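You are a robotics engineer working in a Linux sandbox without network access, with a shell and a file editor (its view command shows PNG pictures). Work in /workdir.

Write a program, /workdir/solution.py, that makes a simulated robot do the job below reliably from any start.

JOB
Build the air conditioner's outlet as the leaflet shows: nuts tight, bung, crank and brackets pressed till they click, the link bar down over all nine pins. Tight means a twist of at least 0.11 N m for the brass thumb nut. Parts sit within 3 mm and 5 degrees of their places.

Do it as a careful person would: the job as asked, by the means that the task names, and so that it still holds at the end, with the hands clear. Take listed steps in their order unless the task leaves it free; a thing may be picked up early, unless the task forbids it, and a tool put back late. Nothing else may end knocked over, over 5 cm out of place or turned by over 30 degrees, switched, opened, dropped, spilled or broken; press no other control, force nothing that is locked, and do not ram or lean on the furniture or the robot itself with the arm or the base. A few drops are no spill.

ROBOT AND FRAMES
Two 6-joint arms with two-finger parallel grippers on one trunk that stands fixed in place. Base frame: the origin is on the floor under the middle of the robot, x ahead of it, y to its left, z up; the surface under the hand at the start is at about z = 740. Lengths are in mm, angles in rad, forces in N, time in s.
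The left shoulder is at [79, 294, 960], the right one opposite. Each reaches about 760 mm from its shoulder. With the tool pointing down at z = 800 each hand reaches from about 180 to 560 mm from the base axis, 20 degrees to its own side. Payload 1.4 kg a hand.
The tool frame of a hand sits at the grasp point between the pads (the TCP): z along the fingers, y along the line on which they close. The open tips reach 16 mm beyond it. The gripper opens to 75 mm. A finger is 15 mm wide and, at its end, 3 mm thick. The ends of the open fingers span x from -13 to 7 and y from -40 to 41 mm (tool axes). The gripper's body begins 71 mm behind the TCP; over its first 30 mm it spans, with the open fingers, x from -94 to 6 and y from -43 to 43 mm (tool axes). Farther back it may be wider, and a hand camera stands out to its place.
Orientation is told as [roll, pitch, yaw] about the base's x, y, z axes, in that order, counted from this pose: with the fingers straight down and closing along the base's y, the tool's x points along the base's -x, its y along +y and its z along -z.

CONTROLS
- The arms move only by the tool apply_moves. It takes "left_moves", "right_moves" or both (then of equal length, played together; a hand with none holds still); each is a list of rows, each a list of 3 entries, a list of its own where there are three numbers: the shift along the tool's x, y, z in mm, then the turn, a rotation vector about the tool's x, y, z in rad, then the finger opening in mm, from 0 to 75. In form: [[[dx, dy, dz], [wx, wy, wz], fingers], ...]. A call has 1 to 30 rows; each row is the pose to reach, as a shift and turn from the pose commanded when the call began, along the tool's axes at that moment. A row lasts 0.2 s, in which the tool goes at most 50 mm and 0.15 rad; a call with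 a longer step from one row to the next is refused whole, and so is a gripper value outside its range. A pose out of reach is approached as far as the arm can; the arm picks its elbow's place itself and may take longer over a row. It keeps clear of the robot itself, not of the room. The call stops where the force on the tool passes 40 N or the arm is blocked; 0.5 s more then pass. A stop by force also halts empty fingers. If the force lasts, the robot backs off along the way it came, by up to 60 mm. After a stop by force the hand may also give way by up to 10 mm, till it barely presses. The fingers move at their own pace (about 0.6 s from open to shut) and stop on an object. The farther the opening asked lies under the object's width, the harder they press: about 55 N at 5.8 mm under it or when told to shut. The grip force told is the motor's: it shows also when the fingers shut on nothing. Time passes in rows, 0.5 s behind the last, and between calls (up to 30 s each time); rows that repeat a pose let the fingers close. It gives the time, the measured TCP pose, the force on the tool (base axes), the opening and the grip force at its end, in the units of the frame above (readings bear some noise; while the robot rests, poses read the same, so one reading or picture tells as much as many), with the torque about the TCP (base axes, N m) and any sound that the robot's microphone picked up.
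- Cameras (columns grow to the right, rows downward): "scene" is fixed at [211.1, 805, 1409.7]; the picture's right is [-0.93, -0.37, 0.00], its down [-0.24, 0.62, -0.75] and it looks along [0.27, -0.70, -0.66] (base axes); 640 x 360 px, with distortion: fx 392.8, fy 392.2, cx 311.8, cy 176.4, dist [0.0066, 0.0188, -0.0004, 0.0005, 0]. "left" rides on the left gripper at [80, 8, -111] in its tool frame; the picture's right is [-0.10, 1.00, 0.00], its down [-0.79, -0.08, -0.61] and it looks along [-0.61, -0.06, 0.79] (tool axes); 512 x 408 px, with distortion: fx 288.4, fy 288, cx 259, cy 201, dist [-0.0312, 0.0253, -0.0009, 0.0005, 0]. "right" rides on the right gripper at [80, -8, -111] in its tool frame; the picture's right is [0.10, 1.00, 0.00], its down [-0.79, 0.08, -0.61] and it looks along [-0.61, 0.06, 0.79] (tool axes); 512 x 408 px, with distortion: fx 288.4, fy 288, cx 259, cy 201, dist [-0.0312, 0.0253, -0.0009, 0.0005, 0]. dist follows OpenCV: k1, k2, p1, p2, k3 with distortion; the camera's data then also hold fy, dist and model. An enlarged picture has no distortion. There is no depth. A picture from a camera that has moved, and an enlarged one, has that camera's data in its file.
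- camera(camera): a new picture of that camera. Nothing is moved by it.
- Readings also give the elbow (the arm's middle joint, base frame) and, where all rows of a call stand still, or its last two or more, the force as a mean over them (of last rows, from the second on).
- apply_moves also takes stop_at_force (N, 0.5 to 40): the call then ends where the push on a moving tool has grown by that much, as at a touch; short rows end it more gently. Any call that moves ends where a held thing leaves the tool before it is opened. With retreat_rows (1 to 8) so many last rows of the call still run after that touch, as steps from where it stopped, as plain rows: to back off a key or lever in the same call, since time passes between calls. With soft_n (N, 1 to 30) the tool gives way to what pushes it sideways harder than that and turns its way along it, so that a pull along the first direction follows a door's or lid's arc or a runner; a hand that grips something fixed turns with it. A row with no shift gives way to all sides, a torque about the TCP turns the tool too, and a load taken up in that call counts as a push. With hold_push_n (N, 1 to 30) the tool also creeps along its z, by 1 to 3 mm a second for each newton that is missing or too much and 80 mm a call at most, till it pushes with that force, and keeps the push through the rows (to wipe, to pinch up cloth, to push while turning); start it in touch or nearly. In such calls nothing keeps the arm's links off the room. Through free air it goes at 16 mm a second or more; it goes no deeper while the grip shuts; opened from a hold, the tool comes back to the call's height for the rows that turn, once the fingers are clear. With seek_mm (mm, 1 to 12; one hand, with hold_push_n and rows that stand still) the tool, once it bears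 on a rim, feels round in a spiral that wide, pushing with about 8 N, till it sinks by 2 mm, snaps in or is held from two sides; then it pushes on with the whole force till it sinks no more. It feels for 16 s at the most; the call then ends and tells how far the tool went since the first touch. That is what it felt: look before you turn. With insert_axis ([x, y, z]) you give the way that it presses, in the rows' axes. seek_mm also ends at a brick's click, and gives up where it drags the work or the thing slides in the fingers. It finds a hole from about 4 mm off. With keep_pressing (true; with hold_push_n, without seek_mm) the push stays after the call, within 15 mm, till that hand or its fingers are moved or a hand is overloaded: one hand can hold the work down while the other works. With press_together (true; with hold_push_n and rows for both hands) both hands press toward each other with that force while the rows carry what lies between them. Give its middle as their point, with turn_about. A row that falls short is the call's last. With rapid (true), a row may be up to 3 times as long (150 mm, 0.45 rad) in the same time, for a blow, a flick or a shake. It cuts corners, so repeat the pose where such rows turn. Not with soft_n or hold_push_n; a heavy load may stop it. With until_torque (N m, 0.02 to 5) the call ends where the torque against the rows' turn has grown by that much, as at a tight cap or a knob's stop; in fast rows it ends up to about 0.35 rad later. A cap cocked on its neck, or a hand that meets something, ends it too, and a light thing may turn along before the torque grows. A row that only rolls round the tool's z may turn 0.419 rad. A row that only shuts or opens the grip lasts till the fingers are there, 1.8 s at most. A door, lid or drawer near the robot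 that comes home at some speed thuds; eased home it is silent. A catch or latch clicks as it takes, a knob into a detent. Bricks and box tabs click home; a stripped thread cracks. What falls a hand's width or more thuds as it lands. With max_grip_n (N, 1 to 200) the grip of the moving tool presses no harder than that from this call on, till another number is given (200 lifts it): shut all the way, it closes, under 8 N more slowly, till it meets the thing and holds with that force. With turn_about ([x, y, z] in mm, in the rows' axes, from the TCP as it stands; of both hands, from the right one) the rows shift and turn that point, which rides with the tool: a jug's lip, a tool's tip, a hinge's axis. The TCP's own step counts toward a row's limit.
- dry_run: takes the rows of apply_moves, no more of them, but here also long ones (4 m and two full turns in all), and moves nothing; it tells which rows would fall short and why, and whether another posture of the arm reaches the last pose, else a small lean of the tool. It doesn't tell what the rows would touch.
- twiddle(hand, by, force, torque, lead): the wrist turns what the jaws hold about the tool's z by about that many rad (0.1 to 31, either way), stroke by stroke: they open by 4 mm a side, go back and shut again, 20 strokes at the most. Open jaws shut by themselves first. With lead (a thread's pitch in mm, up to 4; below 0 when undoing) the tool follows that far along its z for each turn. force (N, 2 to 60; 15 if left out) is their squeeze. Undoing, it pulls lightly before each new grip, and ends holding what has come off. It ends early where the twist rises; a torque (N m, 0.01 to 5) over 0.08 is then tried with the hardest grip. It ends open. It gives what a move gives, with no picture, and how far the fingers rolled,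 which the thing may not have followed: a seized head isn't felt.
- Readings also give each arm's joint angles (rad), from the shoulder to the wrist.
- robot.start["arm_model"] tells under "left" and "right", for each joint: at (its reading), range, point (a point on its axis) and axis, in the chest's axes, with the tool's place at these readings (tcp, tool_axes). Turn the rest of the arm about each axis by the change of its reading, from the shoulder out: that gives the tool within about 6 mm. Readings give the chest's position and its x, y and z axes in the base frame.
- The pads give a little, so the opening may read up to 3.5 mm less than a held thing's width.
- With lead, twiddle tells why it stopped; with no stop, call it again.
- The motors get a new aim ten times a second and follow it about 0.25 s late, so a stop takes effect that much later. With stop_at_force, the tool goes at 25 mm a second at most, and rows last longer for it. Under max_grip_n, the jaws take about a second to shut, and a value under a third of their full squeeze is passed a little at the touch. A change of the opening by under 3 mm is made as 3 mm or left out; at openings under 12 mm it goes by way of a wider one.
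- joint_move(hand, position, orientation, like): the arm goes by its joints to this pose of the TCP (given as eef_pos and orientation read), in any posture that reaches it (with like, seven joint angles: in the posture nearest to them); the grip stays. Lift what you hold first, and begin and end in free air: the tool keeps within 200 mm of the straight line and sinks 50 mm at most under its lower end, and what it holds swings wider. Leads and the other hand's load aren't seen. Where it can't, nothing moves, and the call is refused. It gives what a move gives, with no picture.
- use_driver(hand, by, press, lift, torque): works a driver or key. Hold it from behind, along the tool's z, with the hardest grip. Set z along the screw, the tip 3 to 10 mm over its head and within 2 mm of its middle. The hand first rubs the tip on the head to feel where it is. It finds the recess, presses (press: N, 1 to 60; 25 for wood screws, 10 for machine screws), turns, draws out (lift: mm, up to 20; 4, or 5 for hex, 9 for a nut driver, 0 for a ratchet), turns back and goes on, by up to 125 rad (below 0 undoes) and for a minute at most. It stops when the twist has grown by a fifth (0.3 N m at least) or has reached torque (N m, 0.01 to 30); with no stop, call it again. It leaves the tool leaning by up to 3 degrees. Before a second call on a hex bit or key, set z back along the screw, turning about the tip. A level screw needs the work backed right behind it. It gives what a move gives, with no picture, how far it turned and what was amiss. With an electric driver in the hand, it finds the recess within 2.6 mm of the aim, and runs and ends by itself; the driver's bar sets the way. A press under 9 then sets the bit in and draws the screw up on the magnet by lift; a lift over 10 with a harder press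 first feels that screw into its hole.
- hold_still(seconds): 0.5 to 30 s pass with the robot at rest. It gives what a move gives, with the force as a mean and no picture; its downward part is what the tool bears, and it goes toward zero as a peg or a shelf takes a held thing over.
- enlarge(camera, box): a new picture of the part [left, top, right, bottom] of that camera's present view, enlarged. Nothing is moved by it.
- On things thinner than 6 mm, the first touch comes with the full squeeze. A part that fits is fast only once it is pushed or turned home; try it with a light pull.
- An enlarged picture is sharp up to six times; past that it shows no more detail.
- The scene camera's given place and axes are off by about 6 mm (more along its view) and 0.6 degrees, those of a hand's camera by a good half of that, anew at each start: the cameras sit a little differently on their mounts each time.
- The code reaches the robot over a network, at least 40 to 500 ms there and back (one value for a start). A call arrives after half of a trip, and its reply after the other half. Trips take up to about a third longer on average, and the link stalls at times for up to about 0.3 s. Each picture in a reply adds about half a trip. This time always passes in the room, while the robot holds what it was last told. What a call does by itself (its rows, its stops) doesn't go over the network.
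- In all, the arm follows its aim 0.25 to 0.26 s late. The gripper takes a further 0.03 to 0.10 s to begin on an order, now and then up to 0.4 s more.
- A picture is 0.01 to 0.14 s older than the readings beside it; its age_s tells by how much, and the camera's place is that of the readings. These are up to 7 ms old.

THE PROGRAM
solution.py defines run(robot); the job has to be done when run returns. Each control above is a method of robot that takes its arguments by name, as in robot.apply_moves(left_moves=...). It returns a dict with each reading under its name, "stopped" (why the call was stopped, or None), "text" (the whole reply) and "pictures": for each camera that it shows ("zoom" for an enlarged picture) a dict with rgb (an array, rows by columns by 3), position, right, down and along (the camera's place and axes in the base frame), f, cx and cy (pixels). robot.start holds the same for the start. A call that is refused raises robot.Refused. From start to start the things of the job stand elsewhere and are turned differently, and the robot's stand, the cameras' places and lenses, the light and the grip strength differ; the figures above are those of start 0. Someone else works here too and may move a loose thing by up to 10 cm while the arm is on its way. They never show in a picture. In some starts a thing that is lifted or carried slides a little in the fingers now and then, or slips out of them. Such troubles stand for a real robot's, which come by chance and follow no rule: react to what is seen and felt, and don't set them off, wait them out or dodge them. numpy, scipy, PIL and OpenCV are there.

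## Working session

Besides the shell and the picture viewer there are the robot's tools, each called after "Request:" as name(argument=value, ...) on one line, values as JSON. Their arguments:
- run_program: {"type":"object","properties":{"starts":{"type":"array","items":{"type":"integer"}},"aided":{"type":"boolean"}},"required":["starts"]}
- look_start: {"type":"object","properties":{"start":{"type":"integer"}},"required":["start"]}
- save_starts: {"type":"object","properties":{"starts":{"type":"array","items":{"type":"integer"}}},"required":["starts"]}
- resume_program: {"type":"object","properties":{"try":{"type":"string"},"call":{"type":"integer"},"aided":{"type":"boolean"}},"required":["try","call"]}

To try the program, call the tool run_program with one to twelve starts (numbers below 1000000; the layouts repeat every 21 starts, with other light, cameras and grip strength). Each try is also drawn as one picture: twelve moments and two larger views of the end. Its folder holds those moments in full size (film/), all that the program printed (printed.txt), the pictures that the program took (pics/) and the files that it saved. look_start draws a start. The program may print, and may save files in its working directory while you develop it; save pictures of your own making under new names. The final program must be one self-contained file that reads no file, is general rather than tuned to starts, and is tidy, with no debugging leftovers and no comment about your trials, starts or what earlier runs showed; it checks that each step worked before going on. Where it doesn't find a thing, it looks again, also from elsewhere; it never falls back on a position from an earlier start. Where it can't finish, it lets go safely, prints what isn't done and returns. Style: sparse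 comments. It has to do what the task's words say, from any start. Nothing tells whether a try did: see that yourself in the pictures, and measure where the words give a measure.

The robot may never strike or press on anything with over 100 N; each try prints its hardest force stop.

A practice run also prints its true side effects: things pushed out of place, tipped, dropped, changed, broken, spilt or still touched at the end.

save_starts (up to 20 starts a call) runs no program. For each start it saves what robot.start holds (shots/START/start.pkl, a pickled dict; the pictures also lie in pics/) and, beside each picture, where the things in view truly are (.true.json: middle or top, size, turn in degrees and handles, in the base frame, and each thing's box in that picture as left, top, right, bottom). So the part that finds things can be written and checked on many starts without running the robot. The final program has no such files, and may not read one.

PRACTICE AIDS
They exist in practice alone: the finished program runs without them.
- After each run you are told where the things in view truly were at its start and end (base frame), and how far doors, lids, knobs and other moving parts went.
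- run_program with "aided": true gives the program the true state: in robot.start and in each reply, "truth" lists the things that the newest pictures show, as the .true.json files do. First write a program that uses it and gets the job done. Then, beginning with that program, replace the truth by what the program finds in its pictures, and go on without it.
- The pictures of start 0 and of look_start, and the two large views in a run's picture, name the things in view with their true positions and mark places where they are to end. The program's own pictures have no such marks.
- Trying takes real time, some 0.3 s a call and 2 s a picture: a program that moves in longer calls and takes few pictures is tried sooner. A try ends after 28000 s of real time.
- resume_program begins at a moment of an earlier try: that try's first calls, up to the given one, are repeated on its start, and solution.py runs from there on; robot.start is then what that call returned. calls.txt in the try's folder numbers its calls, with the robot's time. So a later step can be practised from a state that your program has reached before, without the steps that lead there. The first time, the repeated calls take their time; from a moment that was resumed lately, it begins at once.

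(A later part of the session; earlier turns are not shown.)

```bash
cd /workdir && ls && wc -l src/*.py && cat build.sh mk.sh && cat /tmp/ed1.py
```

```text
build.sh
cal.py
cal1.pkl
cal2.py
cal3.py
cal4.py
cover.py
dev.py
finger.pkl
lastpics.py
lg.sh
m_base.py
m_base2.py
m_finger.py
m_finger2.py
m_more.py
m_more2.py
m_more3.py
m_parts.py
mk.sh
mock.py
mont.py
obs.pkl
off.py
pics
refit.py
runs
shots
solution.py
src
src_021
src_022
src_023
src_024
src_024b
src_025
src_026
src_027
src_028
src_032
src_035
src_036
src_037
src_before_025
start0
t_a4.py
t_bar.py
t_belief.py
t_bench.py
t_col.py
t_col2.py
t_dark.py
t_e.py
t_env.py
t_far.py
t_fing.py
t_id.py
t_lie.py
t_margin.py
t_mine.py
t_plan.py
t_prior.py
t_prior2.py
t_prior3.py
t_rest.py
t_scene.py
t_show.py
t_st.py
t_st2.py
t_st3.py
t_st4.py
t_sv.py
t_v.py
t_w.py
t_white.py
t_white2.py
t_white3.py
t_why.py
t_wr.py
truth.py
v
   168 src/arm.py
   227 src/belief.py
    96 src/dbg.py
    59 src/e1.py
    33 src/e2.py
    24 src/e3.py
   763 src/job.py
   177 src/kin.py
   193 src/parts.py
   605 src/plan.py
   516 src/scene.py
   348 src/see.py
    29 src/x0.py
    24 src/x1.py
    18 src/x10.py
    53 src/x11.py
    16 src/x12.py
    17 src/x2.py
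    37 src/x3.py
    17 src/x4.py
    24 src/x5.py
    15 src/x6.py
    24 src/x7.py
    22 src/x8.py
    41 src/x9.py
    46 src/xl.py
    73 src/xs.py
  3665 total
#!/bin/bash
cd /workdir/src; cat $(for f in "$@"; do echo $f.py; done) > ../solution.py
#!/bin/bash
# ./mk.sh "{start:[steps]}"  -> debug build
python - "$1" <<'P'
import pickle,sys
only=eval(sys.argv[1] or '{}')
tab=[(pickle.load(open(f'/workdir/shots/{s%21}/start.pkl','rb')),v) for s,v in only.items()]
tab=[(st['left_eef_pos']+st['right_eef_pos'],v) for st,v in tab]
src=''.join(open(f'/workdir/src/{f}.py').read() for f in ('kin see parts belief arm scene plan job dbg '+__import__('os').environ.get('X','')).split())
if tab: src+=f"\ndef ONLY(st):\n    d,v=min(((np.abs(np.array(p)-(list(st['left_eef_pos'])+list(st['right_eef_pos']))).max(),v) for p,v in {tab}),key=lambda x:x[0])\n    return v if d<12 else None\n"
open('/workdir/solution.py','w').write(src)
P
python -m pyflakes solution.py 2>/dev/null; python -c "import ast;ast.parse(open('/workdir/solution.py').read())"
import re
def sub(f,a,b,n=1):
    p=f'/workdir/src/{f}.py'; s=open(p).read(); assert s.count(a)>=1,(f,a); assert n==0 or s.count(a)==n,(f,a,s.count(a)); open(p,'w').write(s.replace(a,b))
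def cut(f,a,b,new=''):
    p=f'/workdir/src/{f}.py'; s=open(p).read(); i=s.index(a); j=s.index(b,i); open(p,'w').write(s[:i]+new+s[j:])
```

```bash
cd /workdir && cat src/scene.py
```

```text
# ---------------------------------------------------------------- finding things

GRID_X, GRID_Y, CELL = np.arange(60, 1000, 4.0), np.arange(-720, 800, 4.0), 4.0
Blob = collections.namedtuple('Blob', 'p mm patch middle known')


def colours(view, white):
    hue, sat, val = cv2.split(cv2.cvtColor((view.img / white).astype(np.float32), cv2.COLOR_RGB2HSV))
    hue = (hue + 30) % 360 - 30
    out = np.zeros(hue.shape, np.uint8)
    out[(sat < 0.1) | (sat < 0.25) & (hue > 15) & (hue < 105)] = PALE
    out[(hue >= 105) & (hue < 180) & (sat >= 0.1) & (sat < 0.4)] = MAT
    out[val < 0.3] = DARK
    # Mat and wood keep their tint in the shade.
    red, green, blue = cv2.split(cv2.GaussianBlur((view.img / white).astype(np.float32), (0, 0), 1.0))
    out[(val < 0.3) & (green - (red + blue) / 2 > 0.112 * (green + 0.02))] = MAT
    out[(hue > 17) & (hue < 40) & (sat > 0.3) & (val > 0.2) | (val < 0.3) & (red - blue > 0.35 * (red + 0.02))] = WOOD
    for colour, lo, hi, least in ((BRASS, 34, 62, 0.6), (ORANGE, 15, 28, 0.65), (ORANGE, 15, 26, 0.55), (RED, -15, 15, 0.5),
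                                  (BLUE, 200, 230, 0.45)):
        out[(hue >= lo) & (hue < hi) & (sat > least) & (val > 0.06)] = colour
    # Brass that mirrors wood is as red as wood in the shade.
    _, patch = cv2.connectedComponents(((out == BRASS) | (hue >= 27) & (hue < 34) & (sat > 0.75) & (val > 0.06)).astype(np.uint8))
    share = np.bincount(patch.ravel(), (out == BRASS).ravel()) / np.maximum(np.bincount(patch.ravel()), 1)
    out[share[patch] > 0.2] = BRASS
    return out


def plan_view(views, masks, z):
    """For each cell of the plane at height z, the share of the pictures whose mask covers it."""
    pts = np.stack(np.meshgrid(GRID_X, GRID_Y, [z], indexing='ij'), -1)[:, :, 0]
    share, weight = np.zeros((2,) + pts.shape[:2], np.float32)
    for view, mask in zip(views, masks):
        local = apply(inv(view.T), pts)
        uv = view.pixels(local)
        w = view.free(uv) * (local[..., 2] > 30) * (100 / np.linalg.norm(local, axis=2)) ** 3
        share += w * sample(mask.astype(np.float32), uv)
        weight += w
    return share / (weight + 1e-5)


def oblongs(share, length, width):
    """Places and headings at which an oblong of that size stands out, the plainest first."""
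    n = int(math.hypot(length, width) / 2 / CELL) + 7
    x, y = np.meshgrid(*[np.arange(-n, n + 1) * CELL] * 2, indexing='ij')
    yaws = np.arange(0, math.pi, min(5 * DEG, width / length))
    worth = []
    for a in yaws:
        out = np.maximum(np.abs(x * math.cos(a) + y * math.sin(a)) - length / 2,
                         np.abs(y * math.cos(a) - x * math.sin(a)) - width / 2)
        inside, ring = out < 0, (out > 4) & (out < 22)
        worth.append(cv2.filter2D(share, -1, inside / inside.sum() - ring / ring.sum(), borderType=cv2.BORDER_CONSTANT))
    which, worth = np.argmax(worth, 0), np.max(worth, 0)
    return [shift(GRID_X[i], GRID_Y[j]) @ rot_z(yaws[which[i, j]]) for i, j in peaks(worth, 12, 0.25)]


def level_pivot(kind, T):
    return pose(kind.middle, T[:3, :3].T)


class Scene:
    """What lies where, as far as the pictures have shown it."""

    def __init__(self, belief):
        self.belief, self.things, self.white, self.base = belief, [], {}, None
        self.bare, self.strange = np.zeros((2, len(GRID_X), len(GRID_Y)), bool)
        self.outline = oblong(GRID_X[0], GRID_X[-1], GRID_Y[0], GRID_Y[-1])
        self.mistaken = []

    def all(self, kind):
        return [t for t in self.things if t.kind is kind]

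    def loose(self, kind):
        return [t for t in self.all(kind) if t.seat is None and not t.held]

    def missing(self, kind):
        return len(self.all(kind)) < kind.count

    def wanted(self, kind):
        """Dark patches may pass for vanes, so a few more than there are can be taken in."""
        return len(self.all(kind)) < kind.count + 3 * (kind is VANE and bool(self.loose(kind)))

    def forget(self, thing):
        self.belief.forget(thing)
        if thing in self.things:
            self.things.remove(thing)

    def standing(self, but=None):
        for thing in self.things:
            if thing.seat is not None and thing is not but:
                thing.T = self.base.T @ thing.seat
        return [t for t in self.things if not t.held and t is not but]

    def paint(self, view):
        if view.colours is None:
            white = self.white.get(view.hand)
            white = np.percentile(view.img[~view.blocked], 93, axis=0) if white is None else white
            view.colours = colours(view, white)
            if not view.load and not any(self.missing(k) for k in KINDS if k.colour == PALE):
                # A vane that mirrors the light is as grey as a pale thing in the shade.
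                grey = (view.colours == PALE) & ((view.img / white).max(2) < 0.43) & self.telling(view, PALE)
                for other in [t for t in self.standing() if t.kind.colour == PALE]:
                    grey &= ~silhouette(other.kind.shape.solids, view, other.T, view.f[0] / 25)
                view.colours[grey] = DARK
        return view.colours

    def screens(self, view, thing, T):
        """The other things that may hide some of this one."""
        found = [(BEAM, np.eye(4))] * bool(min(view.T[0, 3], T[0, 3]) < 200)
        tool = view.T @ inv(self.belief.mount(view.hand))
        ray = apply(T, thing.kind.middle) - view.T[:3, 3]
        for other in self.standing(thing) + [t for t in [view.load] if t and t.held and t is not thing]:
            To = tool @ other.T if other.held else other.T
            d = apply(To, other.kind.middle) - view.T[:3, 3]
            beside = np.linalg.norm(d - ray * np.clip(d @ ray / (ray @ ray), 0, 1))
            if beside < other.kind.radius + thing.kind.radius and other.kind is not LEAFLET:
                found.append((other.kind.shape, To))
        return found

    def weigh(self, view, thing):
        view.T = self.belief.camera(view)
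        self.paint(view)
        found = self.belief.match(view, thing, () if thing.held else self.screens(view, thing, thing.T))
        found.shown = found.amount > 8
        found.worth = found.score if found.shown and found.surprise < 60 else -1.0
        return found

    def see(self, view, thing, least=0.55, slip=None):
        """Refines the thing's pose on this picture, if it shows there about as expected or has slipped that far."""
        found = self.weigh(view, thing)
        wary = thing.held and thing.kind in SMALL
        doubtful, better = (0.7, 0.1) if wary else (0.9, 0.05) if thing.held else (0.85, 0.1)
        if slip and found.worth < doubtful:
            origin = np.zeros(3) if thing.held else None
            with self.belief.trial():
                self.belief.loosen(thing, slip, origin)
                wider = self.weigh(view, thing)
            # The farther a small part is to have moved in the fingers, the more of its edges must speak for that.
            gain = 1.12 + 0.03 * wider.surprise + 0.01 * np.linalg.norm(wider.update[2][3:]) / DEG if wary else thing.held
            if wider.worth > max(found.worth + better, least, 0.6) and wider.worth * wider.amount > gain * found.worth * found.amount:
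                self.belief.loosen(thing, slip, origin)
                found = wider
        found.good = found.worth >= least
        if found.good:
            self.belief.accept(view, found)
        return found

    def sort_out(self, view, thing):
        """A long part looks alike all along, so only a picture of its end tells how it lies; says whether it lay as thought."""
        kind, spread = thing.kind, (5, 2, 1, 0.5, 0.3, 0.5)

        def worth(T):
            with self.belief.trial():
                self.belief.put(thing, T, spread, T)
                found = self.weigh(view, thing)
                shown, blue = (mask & ~view.blocked for mask in (silhouette(kind.shape.solids, view, found.T), view.colours == BLUE))
            return found.worth + ((shown & blue).sum() / max((shown | blue).sum(), 1) if kind is BAR else 0.3)

        poses = [thing.T @ shift(x) @ rot_z(yaw * DEG) for yaw in (0, 180)[:kind.turn // 180] for x in sorted(range(-120, 121, 10), key=abs)]
        worths = np.array([worth(T) for T in poses])
        self.worths = worths
        as_thought = worths.max() < max(worths[0] + 0.04, 1.0)
        if not as_thought:
            self.belief.put(thing, poses[np.argmax(worths > worths.max() - 0.02)], spread, thing.T)
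        return as_thought

    def find_large(self, kind, views, least=0.4, fallen=None):
        """Finds such a thing where it belongs, or where it has fallen onto something of that height."""
        thing = (self.all(kind) + [Thing(kind)])[0]
        masks = []
        for view in views:
            view.T = self.belief.camera(view)
            mask = (self.paint(view) == kind.colour) & self.telling(view, kind.colour)
            for other in self.standing(thing):
                if other.kind.colour == kind.colour and (other.kind is not LEAFLET or kind is not BASE):
                    mask &= ~silhouette(other.kind.shape.solids, view, other.T, 3)
            masks.append(mask)
        aloft = kind in (BAR, LOUVRE)
        rest = TABLE + (15 * aloft if fallen is None else fallen)
        length, width = (420, 130) if kind is LEAFLET else (kind.high - kind.low)[:2]
        share = plan_view(views, masks, rest + (0 if kind is LEAFLET else min(kind.high[2], 15) / 2))
        if kind is LEAFLET:
            share = cv2.morphologyEx(share, cv2.MORPH_CLOSE, disc(4))
        places = oblongs(share, length, width)
        if kind in BOARDS and thing.T is not None:
            places = [T for T in places if np.linalg.norm((T - thing.T)[:2, 3]) < 140]
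        laid = [t.T for t in self.all(BAR) + self.all(LOUVRE)]
        if kind is RACK and laid:
            between = shift(*np.mean(laid, 0)[:2, 3]) @ rot_z(heading(laid[0]))
            places = [T for T in places if gap(T, between)[0] < 110][:2] + [between]
        spread = (25, 25, 2, 2, 2, 4) if kind is LEAFLET else (14, 4, 5, 1.5, 1, 2) if aloft else (20, 20, 1.5, 0.5, 0.5, 4)
        spread, best = (spread if fallen is None else (14, 6, 7, 10, 4, 3)), None
        for place in places[:3] + [T @ shift(*aside) for T in places[:kind.colour == WOOD] for aside in circle(12, 4)]:
            for flip in range(360 // kind.turn % 2 + 1):
                T = raised(place, rest) @ rot_z(flip * math.pi) @ shift(y=-width / 2 * (kind is LEAFLET))
                if thing.T is not None and kind.turn == 360 and T[:3, 0] @ thing.T[:3, 0] < 0 and not aloft:
                    continue
                shown = sorted(views, key=lambda v: -silhouette(kind.shape.solids, v, T)[~v.blocked].sum())[:2]
                candidate, agree, amount = Thing(kind), 0.0, 0.0
                with self.belief.trial():
                    self.belief.put(candidate, T, spread, T)
                    for view in shown:
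                        found = self.belief.match(view, candidate, self.screens(view, thing, T))
                        agree, amount = agree + found.score * found.amount, amount + found.amount
                        if found.score > 0.5:
                            self.belief.accept(view, found)
                if agree / (amount + 10) > least:
                    least, best = agree / (amount + 10), candidate.T
            if least > 0.8:
                break
        if best is None:
            return None
        if aloft or kind is LEAFLET:
            self.belief.put(thing, best, (6, 4, 4, 1.5, 1, 1.5), best)
        else:
            self.belief.put(thing, shift(*best[:2, 3], TABLE) @ rot_z(heading(best)), (10, 10, 0.2, 0.05, 0.05, 2))
        if thing not in self.things:
            self.things.append(thing)
        thing.worth = least
        return thing

    def beneath(self, p):
        """The things that parts can rest on, each with how far p lies within its outline."""
        boards = [t for t in self.things if t.kind in BOARDS]
        return [(t, (t.kind.high - np.abs(apply(inv(t.T), p)))[:2].min()) for t in boards]

    def on_base(self, thing):
        return any(t.kind is BASE and inside > -10 for t, inside in self.beneath(thing.middle()))

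    def floors(self, p):
        """The heights that a part near p may rest at, each with the height of the surface around it."""
        found, covered = [], False
        for thing, inside in self.beneath(p):
            x, y, _ = apply(inv(thing.T), p)
            top = TABLE + BOARDS[thing.kind]
            covered |= inside > 15
            if inside > -15:
                found.append((top, top))
                found += [(TABLE + z, top) for hx, hy, r, z in HOLLOWS.get(thing.kind, ())
                          if math.hypot(x - hx, y - hy) < r + 14]
        return found + [(TABLE, TABLE)] * (not covered)

    def borne(self, p, surface):
        """Whether a surface of that height lies open under p."""
        boards = self.beneath(p)
        if surface == TABLE:
            return all(inside < 0 for _, inside in boards)
        return any(inside > -4 for _, inside in boards)

    def inside(self, p):
        return cv2.pointPolygonTest(np.float32(self.outline), (float(p[0]), float(p[1])), True)

    def table(self):
        cells = np.zeros(self.bare.shape, np.uint8)
        cv2.fillConvexPoly(cells, np.int32((self.outline - (GRID_X[0], GRID_Y[0])) / CELL)[:, ::-1], 1)
        return cv2.erode(cells, disc(1)) > 0

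    def telling(self, view, colour):
        """The pixels at which a part of that colour would stand out."""
        mask = ~view.blocked
        if colour in (PALE, DARK):
            p = view.on_plane(np.stack(np.meshgrid(np.arange(view.w), np.arange(view.h)), -1), TABLE)
            if colour == PALE:
                mask &= sample(np.pad(self.table(), 1).astype(np.uint8), (p[..., 1::-1] - (GRID_Y[0], GRID_X[0])) / CELL + 1) > 0
            mask &= ~silhouette(BEAM.solids, view, np.eye(4), view.f[0] / 30)
        return mask

    def blobs(self, view, colour, but=None):
        """Patches of that colour, of a part's size, that no known thing accounts for."""
        paint, known = self.paint(view), self.telling(view, colour)
        for other in self.standing(but):
            if other.kind.colour == colour:
                known &= ~silhouette(other.kind.shape.solids, view, other.T, view.f[0] / (25 if other.kind is LEAFLET else 110))
        mask = ((paint == colour) & known).astype(np.uint8)
        if colour == PALE:
            mask = cv2.morphologyEx(mask, cv2.MORPH_OPEN, disc(1 + view.f[0] / 700))
        found, masks = [], [(cv2.morphologyEx(mask, cv2.MORPH_CLOSE, disc(view.f[0] / 280)), 1.2)]
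        for mask, thin in masks:
            n, index, stats, middles = cv2.connectedComponentsWithStats(mask)
            for i in np.flatnonzero(stats[1:, 4] > 20) + 1:
                p = view.on_plane(middles[i], TABLE + (35 if colour == DARK else 10))
                mm = apply(inv(view.T), p)[2] / view.f[0]
< truncated lines 284-288 >
...              # A part's patch may hang together with the line of some edge.
                    masks.append((cv2.morphologyEx(np.uint8(index == i), cv2.MORPH_OPEN, disc(max(thin / mm, 1))), thin + 1))
                if area < 3500 and length < 100 and shoulder_distance(nearest_hand(p), p) < 800:
                    away = cv2.distanceTransform((index != i).astype(np.uint8), cv2.DIST_L2, 3)
                    ground = [MAT] + [t.kind.colour for t, inside in self.beneath(p) if inside > -40 and t.kind.colour != colour]
                    around = (away > 3) & (away < 4 + 8 / mm) & known
                    if around.any() and np.isin(paint[around], ground).mean() > (0.15 if colour == DARK else 0.3):
                        found.append(Blob(p, mm, index == i, middles[i], known))
        return found

    def identify(self, view, kind, blob, thing=None, leaning=False):
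        """The pose of such a part that best explains the patch."""
        cut, uv = view.window(blob.middle, 1.5 * kind.radius / blob.mm, 56)
        target = sample(blob.patch.astype(np.float32), uv) > 0.5
        known = view.free(uv, 0) & (sample(blob.known.astype(np.float32), uv) > 0.5)
        well = silhouette([[apply(t.T, t.kind.shape.well)] for t in self.all(PARTS_BLOCK)], cut, np.eye(4))

        def centre(mask):
            return np.argwhere(mask).mean(0)[::-1] if mask.any() else vec(28, 28)

        def overlap(T, surface):
            mask = silhouette(kind.shape.solids, cut, T, floor=surface)
            if well.any():
                mask |= silhouette(kind.shape.solids, cut, T) & well
            mask &= known
            return (mask & target).sum() / max((mask | target).sum(), 1), centre(mask)

        def guess(rest, yaw, floor, surface):
            z = floor + apply(rest, kind.middle)[2]
            T = shift(*view.on_plane(blob.middle, z)[:2], floor) @ rot_z(yaw * DEG) @ rest
            T = pose(cut.on_plane(aim, z) - cut.on_plane(overlap(T, surface)[1], z)) @ T
            bonus = 0.1 * min(blob.mm + 0.2, 1) * (rest[2, 2] > 0.99 and kind not in (CRANK, BRACKET))
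            bonus -= 0.12 * (not leaning and not self.borne(apply(T, kind.middle), surface))
            return overlap(T, surface)[0] + bonus, bonus, T, (rest, yaw, floor, surface)

        aim = centre(target)
        guesses = [guess(rest, yaw, *floor) for rest in kind.rests + kind.leanings * leaning
                   for floor in self.floors(view.on_plane(blob.middle, TABLE + 8 + apply(rest, kind.middle)[2]))
                   for yaw in range(0, (kind.turn or 1) if abs(rest[2, 2]) > 0.99 else 360, 20)]
        guesses.sort(key=lambda g: -g[0])
        best, tried = None, []
        outside, inside = (cv2.distanceTransform(m.astype(np.uint8), cv2.DIST_L2, 3) for m in (~blob.patch, blob.patch | ~blob.known))
        away = np.where(blob.known, np.where(blob.patch, 0.5 - inside, outside - 0.5), np.nan).astype(np.float32)
        screens = self.screens(view, thing or Thing(kind), guesses[0][2])
        for share, bonus, T, (rest, yaw, floor, surface) in guesses:
            if share < max(0.4, guesses[0][0] - 0.2) or len(tried) == 8:
                break
            if any(np.abs(T[:3, 1:] - other[:3, 1:]).max(0) @ (1, 1, 0.15) < 0.55 for other in tried):
                continue
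            tried.append(T)
            spins = kind.turn or abs(T[2, 2]) < 0.9
            T = max((guess(rest, yaw + d * bool(spins), floor, surface) for d in (0, -7, 7)), key=lambda g: g[0])[2]
            spread = (6, 6, 7, 15, 15, 12) if leaning else (4, 4, 1.5, 1.5, 1.5, 12 if spins else 0.1)
            how = kind.shape, [view], T, spread, level_pivot(kind, T)
            near = fit(*how, np.maximum(kind.radius * vec(0.3, 0.2, 0.14, 0.1, 0.07) / blob.mm, 3), True,
                       screens=screens, away=away, floor=surface - 0.5).T
            near = max(T, near, key=lambda T: overlap(T, surface)[0])
            reaches = [r for r in (14, 9, 6, 4) if r < 2.5 / blob.mm] + [3, 2, 2]
            found = fit(*how, reaches, dark=kind.dark, screens=screens, start=near)
            found.worth = overlap(found.T, surface)[0] + 0.6 * found.score + bonus
            if kind is MOTOR:
                shaft = silhouette(kind.shape.solids[-1:], view, found.T, 1)
                found.worth += 0.15 if (view.colours[shaft] == BRASS).sum() > 0.06 * shaft.sum() else -0.15
            found.rest, found.floor = rest, floor
            if best is None or found.worth > best.worth:
                best = found
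        return best

    def unexplained(self, view, but=None):
        """The picture's grain, less that of the base and of the things that are known."""
        base, grow = self.base.T, view.f[0] / 80
        plate = silhouette(BASE.shape.solids[:1], view, base).astype(np.uint8)
        known = cv2.morphologyEx(plate, cv2.MORPH_GRADIENT, disc(grow)) > 0
        known |= silhouette(BASE.shape.solids[1:] + [LABEL], view, base, grow)
        for other in [t for t in self.standing(but) if t.kind not in BOARDS]:
            known |= silhouette(other.kind.shape.solids, view, other.T, grow)
        return view.grain() * ~known[..., None]

    def marks(self, view):
        """The places on the base's plate with the most edges that nothing accounts for."""
        pts = apply(self.base.T, np.stack(np.meshgrid(np.arange(-204, 205, 2), np.arange(-62, 63, 2), [5]), -1)[:, :, 0])
        edges, uv = np.float32(np.linalg.norm(self.unexplained(view), axis=2) > 0.8), view.project(pts)
        busy = cv2.GaussianBlur(sample(edges, uv) * view.free(uv), (0, 0), 5, borderType=cv2.BORDER_CONSTANT)
        return [pts[cell] for cell in peaks(busy, 8, 0.12)[:2]]

    def trace(self, view, kind, p, thing=None):
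        """A pale part on the pale plate shows only by its edges: the pose in line with p that best explains them, if any."""
        floor, grain, finds = TABLE + BOARDS[BASE], self.unexplained(view, thing), []
        screens, cov = self.screens(view, thing or Thing(kind), pose(p)), np.diag((vec(6, 6, 2, 3, 3, 7) * MM_DEG) ** 2)
        for rest in kind.rests + kind.propped:
            middle = view.on_plane(view.project(p), floor + apply(rest, kind.middle)[2])
            for yaw in range(0, 180 if abs(rest[2, 2]) > 0.99 else 360, 20):
                T = shift(*middle[:2], floor) @ rot_z(yaw * DEG) @ rest
                found = locate(kind.shape, view, T, cov, level_pivot(kind, T), tries=0, screens=screens)
                _, uv, n, length, _ = edge_points(kind.shape, view, found.T, screens=screens)
                if found.amount > 15 and len(uv):
                    alike = (sample(grain, uv[None])[0] * doubled(n)).sum(1) @ length / length.sum()
                    found.worth, found.rest, found.floor = 0.25 + 0.6 * found.score + alike, rest, floor
                    finds += [found] * bool(found.worth > 1)
        return sorted(finds, key=lambda f: -f.worth)[:1]

    def taken(self, kind, T, but=None):
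        """Whether a like part is known to be there."""
        p = apply(T, kind.middle)
        for other in [t for t in self.standing(but) if t.kind in SMALL and t.kind.colour == kind.colour]:
            sure = other.seat is not None or other in self.belief.things
            if np.linalg.norm((other.middle() - p)[:2 + sure]) < (0.4 if sure else 0.8) * kind.radius + 8 * (not sure):
                return True
        return False

    def find_small(self, views, leaning=False):
        """Adds the parts that are still missing."""
        for view in views:
            view.T = self.belief.camera(view)
        for colour in sorted({k.colour for k in SMALL if self.wanted(k)}):
            patches = [(view, blob) for view in views for blob in self.blobs(view, colour)]
            finds = []
            for view, blob in sorted(patches, key=lambda vb: vb[1].mm):
                if any(f.worth > 1.3 and (silhouette(k.shape.solids, view, f.T) & blob.patch).sum() > 0.3 * blob.patch.sum()
                       for k, f in finds):
                    continue
                for kind in (k for k in SMALL if k.colour == colour and self.wanted(k)):
                    found = self.identify(view, kind, blob, leaning=leaning)
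                    if found and found.score > 0.5 and self.inside(found.T[:3, 3]) > -8:
                        found.worth -= 0.002 * max(gap(found.T, self.base.T)[0] - 520, 0)
                        finds += [(kind, found)] * bool(found.worth > 0.9)
            if leaning and colour == PALE:
                finds += [(kind, found) for view in views for p in self.marks(view) for kind in (MOTOR, BRACKET)
                          if self.wanted(kind) for found in self.trace(view, kind, p)]
            for kind, found in sorted(finds, key=lambda kf: -kf[1].worth):
                thing = Thing(kind, found.T)
                mistaken = [p for k, p in self.mistaken if k is kind and np.linalg.norm(thing.middle() - p) < 0.8 * kind.radius + 8]
                apart = all(np.linalg.norm((thing.middle() - t.middle())[:2]) > 35 for t in self.all(kind))
                least = min(0.9 + 0.2 * len(mistaken), 1.3) if self.missing(kind) else 1.25 + 0.2 * len(mistaken) if apart else np.inf
                if self.wanted(kind) and not self.taken(kind, found.T) and found.worth > least:
                    thing.worth = found.worth
                    self.things.append(thing)

    def gone(self, view, thing):
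        """Whether the picture shows the thing's place without it."""
        mask = silhouette(thing.kind.shape.solids, view, thing.T)
        whole, (u, v) = mask.sum(), view.project(thing.middle())
        if not (0 < u < view.w and 0 < v < view.h and whole > 40 and gap(view.T, thing.T)[0] < 480):
            return False
        mask &= ~view.blocked
        for shape, T in self.screens(view, thing, thing.T):
            if T[2, 3] + shape.corners[:, 2].max() > TABLE + 26:
                mask &= ~silhouette(shape.solids[1:] if shape is BASE.shape else shape.solids, view, T)
        near = silhouette(thing.kind.shape.solids, view, thing.T, view.f[0] / 30 * (thing.kind in SMALL))
        return mask.sum() > 0.7 * whole and (near & (self.paint(view) == thing.kind.colour)).sum() < 0.2 * whole

    def review(self, view):
        """Brings the scene up to date with one wide picture."""
        for board in [t for t in self.things if t.kind in (BASE, VANE_BLOCK, PARTS_BLOCK)]:
            if (silhouette(board.kind.shape.solids[:1], view, board.T) & ~view.blocked).sum() > 6000:
                self.see(view, board, 0.7)
        for thing in [t for kind in SMALL for t in self.loose(kind) if self.gone(view, t)]:
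            self.forget(thing)
        self.find_small([view])

    def examine(self, view, thing):
        """Finds out anew, from a close picture, how a small part lies; its worth tells how plain that is."""
        kind = thing.kind
        blobs = [b for b in self.blobs(view, kind.colour, thing) if np.linalg.norm((b.p - thing.middle())[:2]) < kind.radius + 25]
        finds = []
        for leaning in (False, True):
            if all(f.worth < 1.35 for f in finds):
                for found in [f for f in (self.identify(view, kind, b, thing, leaning) for b in blobs) if f]:
                    found.worth -= 0.06 * leaning
                    finds += [found] * bool(found.worth > 0.95 and not self.taken(kind, found.T, thing))
        if kind.colour == PALE and all(f.worth < 1.2 for f in finds) and self.on_base(thing):
            finds += [f for f in self.trace(view, kind, thing.middle(), thing) if not self.taken(kind, f.T, thing)]
        spin = 4 if kind.turn or abs(thing.T[2, 2]) < 0.9 else 0.1
        ways, least, worth = [(thing.T, (6, 6, 1.5, 2, 2, 1.5 * spin), 0.0)], 0.62 if kind is MOTOR else 0.72, 0.0
        if finds:
            found = max(finds, key=lambda f: f.worth - 0.01 * gap(f.T, thing.T)[0])
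            turn = found.T @ inv(found.rest)
            flat = shift(*turn[:2, 3], found.floor) @ rot_z(heading(turn)) @ found.rest
            stands = found.rest[2, 2] > 0.99
            spin, least, worth = 0.1 if stands and not kind.turn else 4, 0.55, found.worth
            ways = [(found.T, (4, 4, 5, 8, 8, spin), 0.0)]
            if any(found.rest is rest for rest in kind.rests):
                ways.append((flat, (4, 4, 0.4, 0.4, 0.4, spin) if stands else (4, 4, 0.7, 1.5, 1.5, spin), 0.07))
        if kind is MOTOR:
            ways += [(T @ rot_z(math.pi), *rest) for T, *rest in ways]
        scores = []
        for T, spread, bonus in ways:
            with self.belief.trial():
                self.belief.put(thing, T, spread)
                scores.append(self.see(view, thing, 0).score + bonus)
        T, spread, at_rest = ways[np.argmax(scores)]
        self.belief.put(thing, T, spread)
        thing.worth = worth if at_rest else min(worth, 1.0)
        return self.see(view, thing, least).good

    def study(self, views):
        """Makes what it can of a set of pictures."""
        for view in views:
            if self.base is None:
                self.base = self.find_large(BASE, [view], 0.75)
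                if self.base:
                    self.see(view, self.base)
        if self.base is None:
            return
        plates = {v: silhouette(BASE.shape.solids[:1], v, self.base.T) for v in views}
        for view in sorted(views, key=lambda v: -plates[v].sum()):
            view.T = self.belief.camera(view)
            plate = silhouette(BASE.shape.solids[:1], view, self.base.T) & ~view.blocked
            if plate.sum() > 2500 and self.see(view, self.base, 0.8).good and view.hand not in self.white:
                plate = silhouette(BASE.shape.solids[:1], view, self.base.T) & ~view.blocked
                self.white[view.hand] = np.percentile(view.img[plate], 70, axis=0)
            view.colours = None
        self.bare |= plan_view(views, [self.paint(v) == MAT for v in views], TABLE) > 0.6
        cells = np.argwhere(cv2.morphologyEx(self.bare.astype(np.uint8), cv2.MORPH_OPEN, disc(3)))
        if len(cells):
            self.outline = cv2.boxPoints(cv2.minAreaRect(np.float32(cells * CELL + (GRID_X[0], GRID_Y[0]))))
        for kind in (LOUVRE, BAR, RACK, VANE_BLOCK, PARTS_BLOCK, LEAFLET):
            if not self.all(kind) and self.find_large(kind, views):
                for view in views:
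                    self.see(view, self.all(kind)[0], 0.7)
        covered = plan_view(views, [~np.isin(self.paint(v), (MAT, DARK, 0)) for v in views], TABLE + 8) > 0.8
        self.find_small(views)
        covered = covered.astype(np.uint8)
        for thing in self.standing():
            cells = (apply(thing.T, thing.kind.shape.corners)[:, :2] - (GRID_X[0], GRID_Y[0])) / CELL
            hull = cv2.convexHull(np.int32(cells[:, ::-1]))
            cv2.fillConvexPoly(covered, hull, 0)
            cv2.polylines(covered, [hull], True, 0, 12)
        self.strange |= (cv2.morphologyEx(covered, cv2.MORPH_OPEN, disc(4)) > 0) & self.table()
```

```bash
cd /workdir && cat src/parts.py && cat t_white.py t_white3.py && grep -n "worths" src/dbg.py
```

```text
# ---------------------------------------------------------------- what the things look like

ACROSS = rot_z(math.pi / 2) @ rot_x(math.pi / 2)
RAIL_Y, RAIL_TOP = 13.0, 15.0
VANE_X = [-185.0 + 40 * i for i in range(8)]
STUD_X = (132.0, 184.0)
MOTOR_X = 158.0
DRAIN = (-20.0, 42.0)
SOCKETS = ((-195.0, -39.0), (195.0, -39.0))
LABEL = block(118, 203, 28, 60, 4.2, 4.3)
MOTOR_HOLE = (45.0, 0.0)
BAR_HOLES = [-171.5 + 40 * i for i in range(8)] + [171.5]
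VANE_NESTS = [(x, y) for x in (-120, -40, 40, 120) for y in (-22, 22)]


def base_shape():
    solids = [block(-205, 205, -63, 63.3, 3.9, 4.2), block(-205, 111.9, 2, 24, 4.2, RAIL_TOP),
              block(-205, 111.7, 60.2, 63.35, 4.2, 22.4), rod(9.1, 4.2, 13.1, DRAIN)]
    holes = [level(circle(4.3, 16, (x, RAIL_Y)), RAIL_TOP) for x in VANE_X] + [level(circle(5.2, 20, DRAIN), 13.1)]
    for x, y in SOCKETS:
        solids.append(block(x - 9, x + 9, y - 15.9, y + 15.9, 4.2, 15, 2))
        holes.append(level(oblong(x - 4.3, x + 4.3, y - 10.3, y + 10.3), 15))
    for x in STUD_X:
        solids += [rod(5.9, 4.2, 22, (x, RAIL_Y)), turned([(2.55, 22), (2.55, 37), (2.0, 37.9)], (x, RAIL_Y))]
    return Shape(solids, holes, 2.5)


def vane_shape():
    blade = np.array([[21.3, 12.1], [21.3, 55.6], [1.9, 55.6], [-22.8, 43.7], [-24.85, 39.5], [-24.85, 19.2],
                      [-19.9, 12.1]])
    return Shape([turned([(2.7, 0), (3.88, 1.3), (3.88, 9.85)]), rod(9, 9.85, 11.85), moved(ACROSS, slab(blade, -1.24, 1.24)),
                  rod(4.6, 52.4, 55.8, (0, 17)), turned([(2.18, 55.8), (2.18, 64.1), (0.5, 67)], (0, 17))], step=1.2)


def crank_shape():
    return Shape([rod(6.5, 0, 35), block(-4.7, 4.7, 0, 21.6, 29.2, 34.99, 4),
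                  turned([(2.2, 35), (2.2, 43), (0.6, 46)], (0, 17))], step=1)


def bracket_shape():
    tenon = [level(oblong(d - 4, 4 - d, d - 10, 10 - d), z) for d, z in ((1.35, 0), (0, 1.3), (0, 10.25))]
    prongs = [[level(oblong(d - 5.9, 5.9 - d, y + d - 4.8, y + 4.8 - d), z) for d, z in ((0, 22.2), (0, 32.9), (2.1, 35))]
              for y in (10.2, -10.2)]
    return Shape([tenon, block(-5.9, 5.9, -15, 15, 10.25, 22.2)] + prongs, step=1)


def motor_shape():
    round_end, square_end = oblong(-33, 33, -7, 7, 6), oblong(-33, 33, -7, 7, 3.5)
    plate = np.vstack([round_end[:5], square_end[5:15], round_end[15:]])
    return Shape([turned([(13.3, 0), (14.1, 1.1), (14.1, 19.4)]), slab(plate, 19.0, 19.4),
                  turned([(2.41, 19.4), (2.41, 30.6), (1.9, 31.1)])],
                 [level(circle(3.17, 16, (x, 0)), 19.4) for x in (-26, 26)], step=1)


def bung_shape():
    return Shape([turned([(3.9, 0), (4.95, 1.1), (4.95, 7.5)]), turned([(8.5, 7.5), (8.5, 17.6), (7.5, 18.6)])], step=1)


def nut_shape():
    return Shape([rod(6.3, 0, 4.75), turned([(9.92, 4.75), (9.92, 13.05), (9.2, 14)])], [level(circle(2.8, 16), 14)], step=1)


def bar_shape():
    blocks = [block(x - 11.7, x + 11.7, -6.9, 6.9, 4.9, 10.6) for x in (-111.5, -31.5, 48.5)]
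    return Shape([block(-180, 180, -7, 7, 0, 4.9, 3.5)] + blocks,
                 [level(circle(2.93, 16, (x, 0)), 4.9) for x in BAR_HOLES])


def louvre_shape():
    y = np.linspace(1, -1, 9)
    section = np.vstack([np.column_stack([21 * y, 1.1 + 7.5 * (1 - y * y)]), [[-21, 0], [21, 0]]])
    return Shape([moved(ACROSS, slab(section, -186, 186)), block(186, 203, -5, 5, 0, 6), block(-203, -186, -5, 5, 0, 6)])


def rack_shape():
    return Shape([block(-150, 150, -62, 62, 0, 7.5)] + [block(x - 2.5, x + 2.5, -60, 60, 7.5, 18) for x in (-120, 120)],
                 step=4)


def vane_block_shape():
    return Shape([block(-150, 150, -45, 45, 0, 15)], [level(circle(4.4, 16, p), 15) for p in VANE_NESTS], step=3)


def parts_block_shape():
    holes = [circle(5.5, 16, (-115, 25)), circle(14.8, 24, MOTOR_HOLE)]
    holes += [oblong(104.5, 125.5, y - 4.5, y + 4.5) for y in (-25, 25)]
    return Shape([block(-150, 150, -52, 52, 0, 15, 2.5), rod(2.4, 15, 25, (-115, -25))],
                 [level(h, 15) for h in holes], step=3, well=level(holes[1], 15))


def finger_solids(opening):
    """Each finger as tip, middle and root, in the tool's axes."""
    solids = []
    for side in (1, -1):
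        def ring(z, x0, x1, y0, y1):
            return level(oblong(x0, x1, *sorted(side * (opening / 2 + 0.14 + y) for y in (y0, y1))), z)
        knee, middle = ring(-11.4, -26.2, 6.8, 0, 7.5), ring(-33, -49.1, 7.3, 2.6, 16)
        solids += [[knee, ring(15, -6.3, 7, 0, 2.7), ring(16, -3.1, 5.6, 0, 2.4)], [middle, knee],
                   [ring(-54, -84, 7.5, 4, 25), middle]]
    return solids


def gripper_solids(opening):
    reach = max(opening / 2 + 28, 44)
    return finger_solids(opening) + [block(-96, 8, -reach, reach, -72, -52), block(-96, 8, -46, 46, -92, -72)]


def leaflet_shape():
    return Shape([moved(rot_x(-29 * DEG), block(-210, 210, 0, 1, 0, 297))], step=8)


BEAM = Shape([block(-80, 165, y, y + 43, 793, 853) for y in range(-430, 430, 43)], step=500)
MAT, DARK, PALE, WOOD, BRASS, ORANGE, RED, BLUE = range(1, 9)


class Kind:
    """A sort of thing. ups are the directions in it that can point up when it is at rest, propped those that
    can while it leans on something, turn is the angle after which it looks the same (0: round), and blur and
    scale_blur tell how far one picture's fit may be off (mm and degrees; share of the distance)."""

    def __init__(self, name, shape, colour, count=1, ups=((0, 0, 1),), turn=360, dark=0, propped=(),
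                 blur=(0.1, 0.1, 0.1, 0.7, 0.7, 0.5), scale_blur=0.006):
        self.name, self.shape, self.colour, self.count, self.turn = name, shape, colour, count, turn
        self.blur, self.scale_blur, self.dark = vec(*blur), scale_blur, dark
        self.low, self.high = shape.corners.min(0), shape.corners.max(0)
        self.middle, self.radius = (self.low + self.high) / 2, np.linalg.norm(self.high - self.low) / 2
        self.rests = [self.rest(up) for up in ups]
        self.propped = [self.rest(up) for up in propped]
        self.leanings = [self.set_down(turn(a * DEG) @ pose(R=rest[:3, :3]))
                         for rest in self.rests for turn in (rot_x, rot_y) for a in (-25, 25)] + self.propped

    def rest(self, up):
        return self.set_down(pose(R=Rotation.align_vectors([UP], [unit(vec(*up))])[0].as_matrix()))

    def set_down(self, R):
        """The pose with that turn in which it rests over the origin."""
        return shift(*-apply(R, self.middle)[:2], -apply(R, self.shape.corners)[:, 2].min()) @ R


LARGE = dict(blur=(0.12, 0.12, 0.12, 0.06, 0.06, 0.03), scale_blur=0.001)
LONG = dict(blur=(0.1, 0.1, 0.1, 0.15, 0.15, 0.03), scale_blur=0.001)
ROUGH = dict(blur=(0.5, 0.5, 0.5, 0.2, 0.2, 0.2))
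ANY_WAY = ((0, 0, 1), (1, 0, 0), (0, 0, -1))
BASE = Kind('base', base_shape(), PALE, **LARGE)
LEAFLET = Kind('leaflet', leaflet_shape(), PALE, blur=(3, 3, 3, 1, 1, 1), scale_blur=0.02)
RACK = Kind('rack', rack_shape(), WOOD, turn=180, **ROUGH)
VANE_BLOCK = Kind('vane block', vane_block_shape(), WOOD, turn=180, blur=(0.2, 0.2, 0.2, 0.1, 0.1, 0.1), scale_blur=0.003)
PARTS_BLOCK = Kind('parts block', parts_block_shape(), WOOD, **ROUGH)
BAR = Kind('link bar', bar_shape(), BLUE, **LONG)
LOUVRE = Kind('louvre', louvre_shape(), PALE, turn=180, **LONG)
BUNG = Kind('bung', bung_shape(), RED, ups=ANY_WAY + ((0.88, 0, 0.48),), turn=0)
MOTOR = Kind('motor', motor_shape(), PALE, propped=((0.2, 1, 0), (-0.2, 1, 0), (0.33, 0, -0.94)))
NUT = Kind('nut', nut_shape(), BRASS, 2, ANY_WAY + ((0.8, 0, 0.6),), turn=0)
CRANK = Kind('crank', crank_shape(), ORANGE,
             ups=[(0, 0, 1)] + [(math.sin(a * DEG), math.cos(a * DEG), 0) for a in (96, -96, 60, -60, 30, -30, 0)] +
             [(0, -0.89, 0.46), (0, 0.42, -0.89)])
VANE = Kind('vane', vane_shape(), DARK, 8, ((0, 0, 1), (0.98, 0.13, -0.15), (-0.98, 0.13, -0.15)), dark=1,
            propped=[(x, y, 0) for x in (-0.6, 0, 0.6) for y in (-1, 1)])
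BRACKET = Kind('bracket', bracket_shape(), PALE, 2, ANY_WAY + ((0, 1, 0),), turn=180)
SMALL = (BUNG, NUT, CRANK, BRACKET, MOTOR, VANE)
CLICKING = (BUNG, CRANK, BRACKET)
KINDS = SMALL + (BASE, LEAFLET, RACK, VANE_BLOCK, PARTS_BLOCK, BAR, LOUVRE)
BOARDS = {BASE: 4.2, RACK: 7.5, VANE_BLOCK: 15.0, PARTS_BLOCK: 15.0}
# Places in a board at which parts rest at another height: x, y, radius and that height.
HOLLOWS = {BASE: [(x, RAIL_Y, 12, RAIL_TOP) for x in VANE_X] + [(x, RAIL_Y, 6, 28.3) for x in STUD_X] +
                 [(MOTOR_X, RAIL_Y, 12, 28.0), (*DRAIN, 5, 9.5)] + [(x, y, 10, 7.5) for x, y in SOCKETS],
           VANE_BLOCK: [(x, y, 6, 5.0) for x, y in VANE_NESTS],
           PARTS_BLOCK: [(-115, 25, 7, 7.5), (*MOTOR_HOLE, 15, 4.0), (115, 25, 10, 4.7), (115, -25, 10, 4.7)]}


class Thing:
    def __init__(self, kind, T=None, seat=None):
        self.kind, self.T, self.seat, self.worth = kind, T, seat, 0.0
        self.held = self.lodged = self.fast = False

    def middle(self):
        return apply(self.T, self.kind.middle)


# The leaflet's steps: the part, its places on the base, and how far it goes in from the first touch.
STEPS = ((BUNG, [shift(*DRAIN, 5.6)], 7.5),
         (MOTOR, [shift(MOTOR_X, RAIL_Y, 3.9)], 15.8),
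         (NUT, [shift(x, RAIL_Y, 23.3) for x in STUD_X], 14.6),
         (CRANK, [shift(MOTOR_X, RAIL_Y, 25.6)], 9.3),
         (VANE, [shift(x, RAIL_Y, 5) for x in VANE_X[3::-1]], 10.0),
         (VANE, [shift(x, RAIL_Y, 5) for x in VANE_X[:3:-1]], 10.0),
         (BAR, [shift(-13.5, RAIL_Y + 17, 60.8)], 11.2),
         (BRACKET, [shift(x, y, 4.7) for x, y in SOCKETS], 10.3),
         (LOUVRE, [shift(0, SOCKETS[0][1], 26.9)], 12.8))
Task = collections.namedtuple('Task', 'kind seat entry')
TASKS = [Task(kind, seat, entry) for kind, seats, entry in STEPS for seat in seats]
from dev import *
import time
sys.path.insert(0,'/tmp'); from pic import raw
from PIL import Image
K={k.name:k for k in KINDS}
def viewof(run,n,fits):
    f=raw(run,n); P=json.load(open(f[:-4]+'.json')); P=P.get('camera',P); P['rgb']=np.array(Image.open(f).convert('RGB'))
    e=[e for e in fits if e['n']==n and e['kind']=='base'][-1]
    v=View(P,e['mount']); zoom=v.f[0]/288
    v.blocked=silhouette(gripper_solids(e['opening']),v,np.eye(4),2+zoom); v.T=e['cam']; v.hand=e['hand']
    return v,e['cam']@e['C']
if __name__=='__main__':
    run='036_start104'; fits=pickle.load(open(f'runs/{run}/fits.pkl','rb'))
    ns=sorted({e['n'] for e in fits if e['kind']=='base' and e['n']>420 and e['amount']>60}); print(ns)
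    fs=[]
    for n in ns[:2]+ns[3:7]:
        v,B=viewof(run,n,fits); g=np.linalg.norm(v.grain(),axis=2)
        cv2.imwrite(f'/tmp/g{n}.png',np.hstack([v.raw[:,:,::-1],cv2.cvtColor((g*255).astype(np.uint8),cv2.COLOR_GRAY2BGR)])); fs.append(f'/tmp/g{n}.png')
    print(*fs)
from t_white import *
run='036_start104'; fits=pickle.load(open(f'runs/{run}/fits.pkl','rb'))
st=pickle.load(open('shots/20/start.pkl','rb')) if os.path.exists('shots/20/start.pkl') else pickle.load(open('shots/0/start.pkl','rb'))
for n in (421,423,497,445,447):
    v,B=viewof(run,n,fits); S=Scene(Belief(st)); S.base=Thing(BASE,B); S.things=[S.base]+[Thing(t.kind,seat=t.seat) for t in TASKS[:-2]]; v.load=None
    for p in S.marks(v):
        for kind in (BRACKET,MOTOR):
            t0=time.process_time(); F=S.trace(v,kind,p); print(n,p,kind.name,[(round(f.worth,2),apply(f.T,kind.middle),f.T[:3,2]) for f in F],'%.1f'%(time.process_time()-t0))
54:_wrap(Scene,'sort_out',lambda S,v,t:say(' sort_out',_p(t.T)),lambda r,S,v,t:say(' sorted',r,_p(t.T),(S.worths.reshape(-1,25)[:,np.argsort(sorted(range(-120,121,10),key=abs))]*100).astype(int).tolist()))
```

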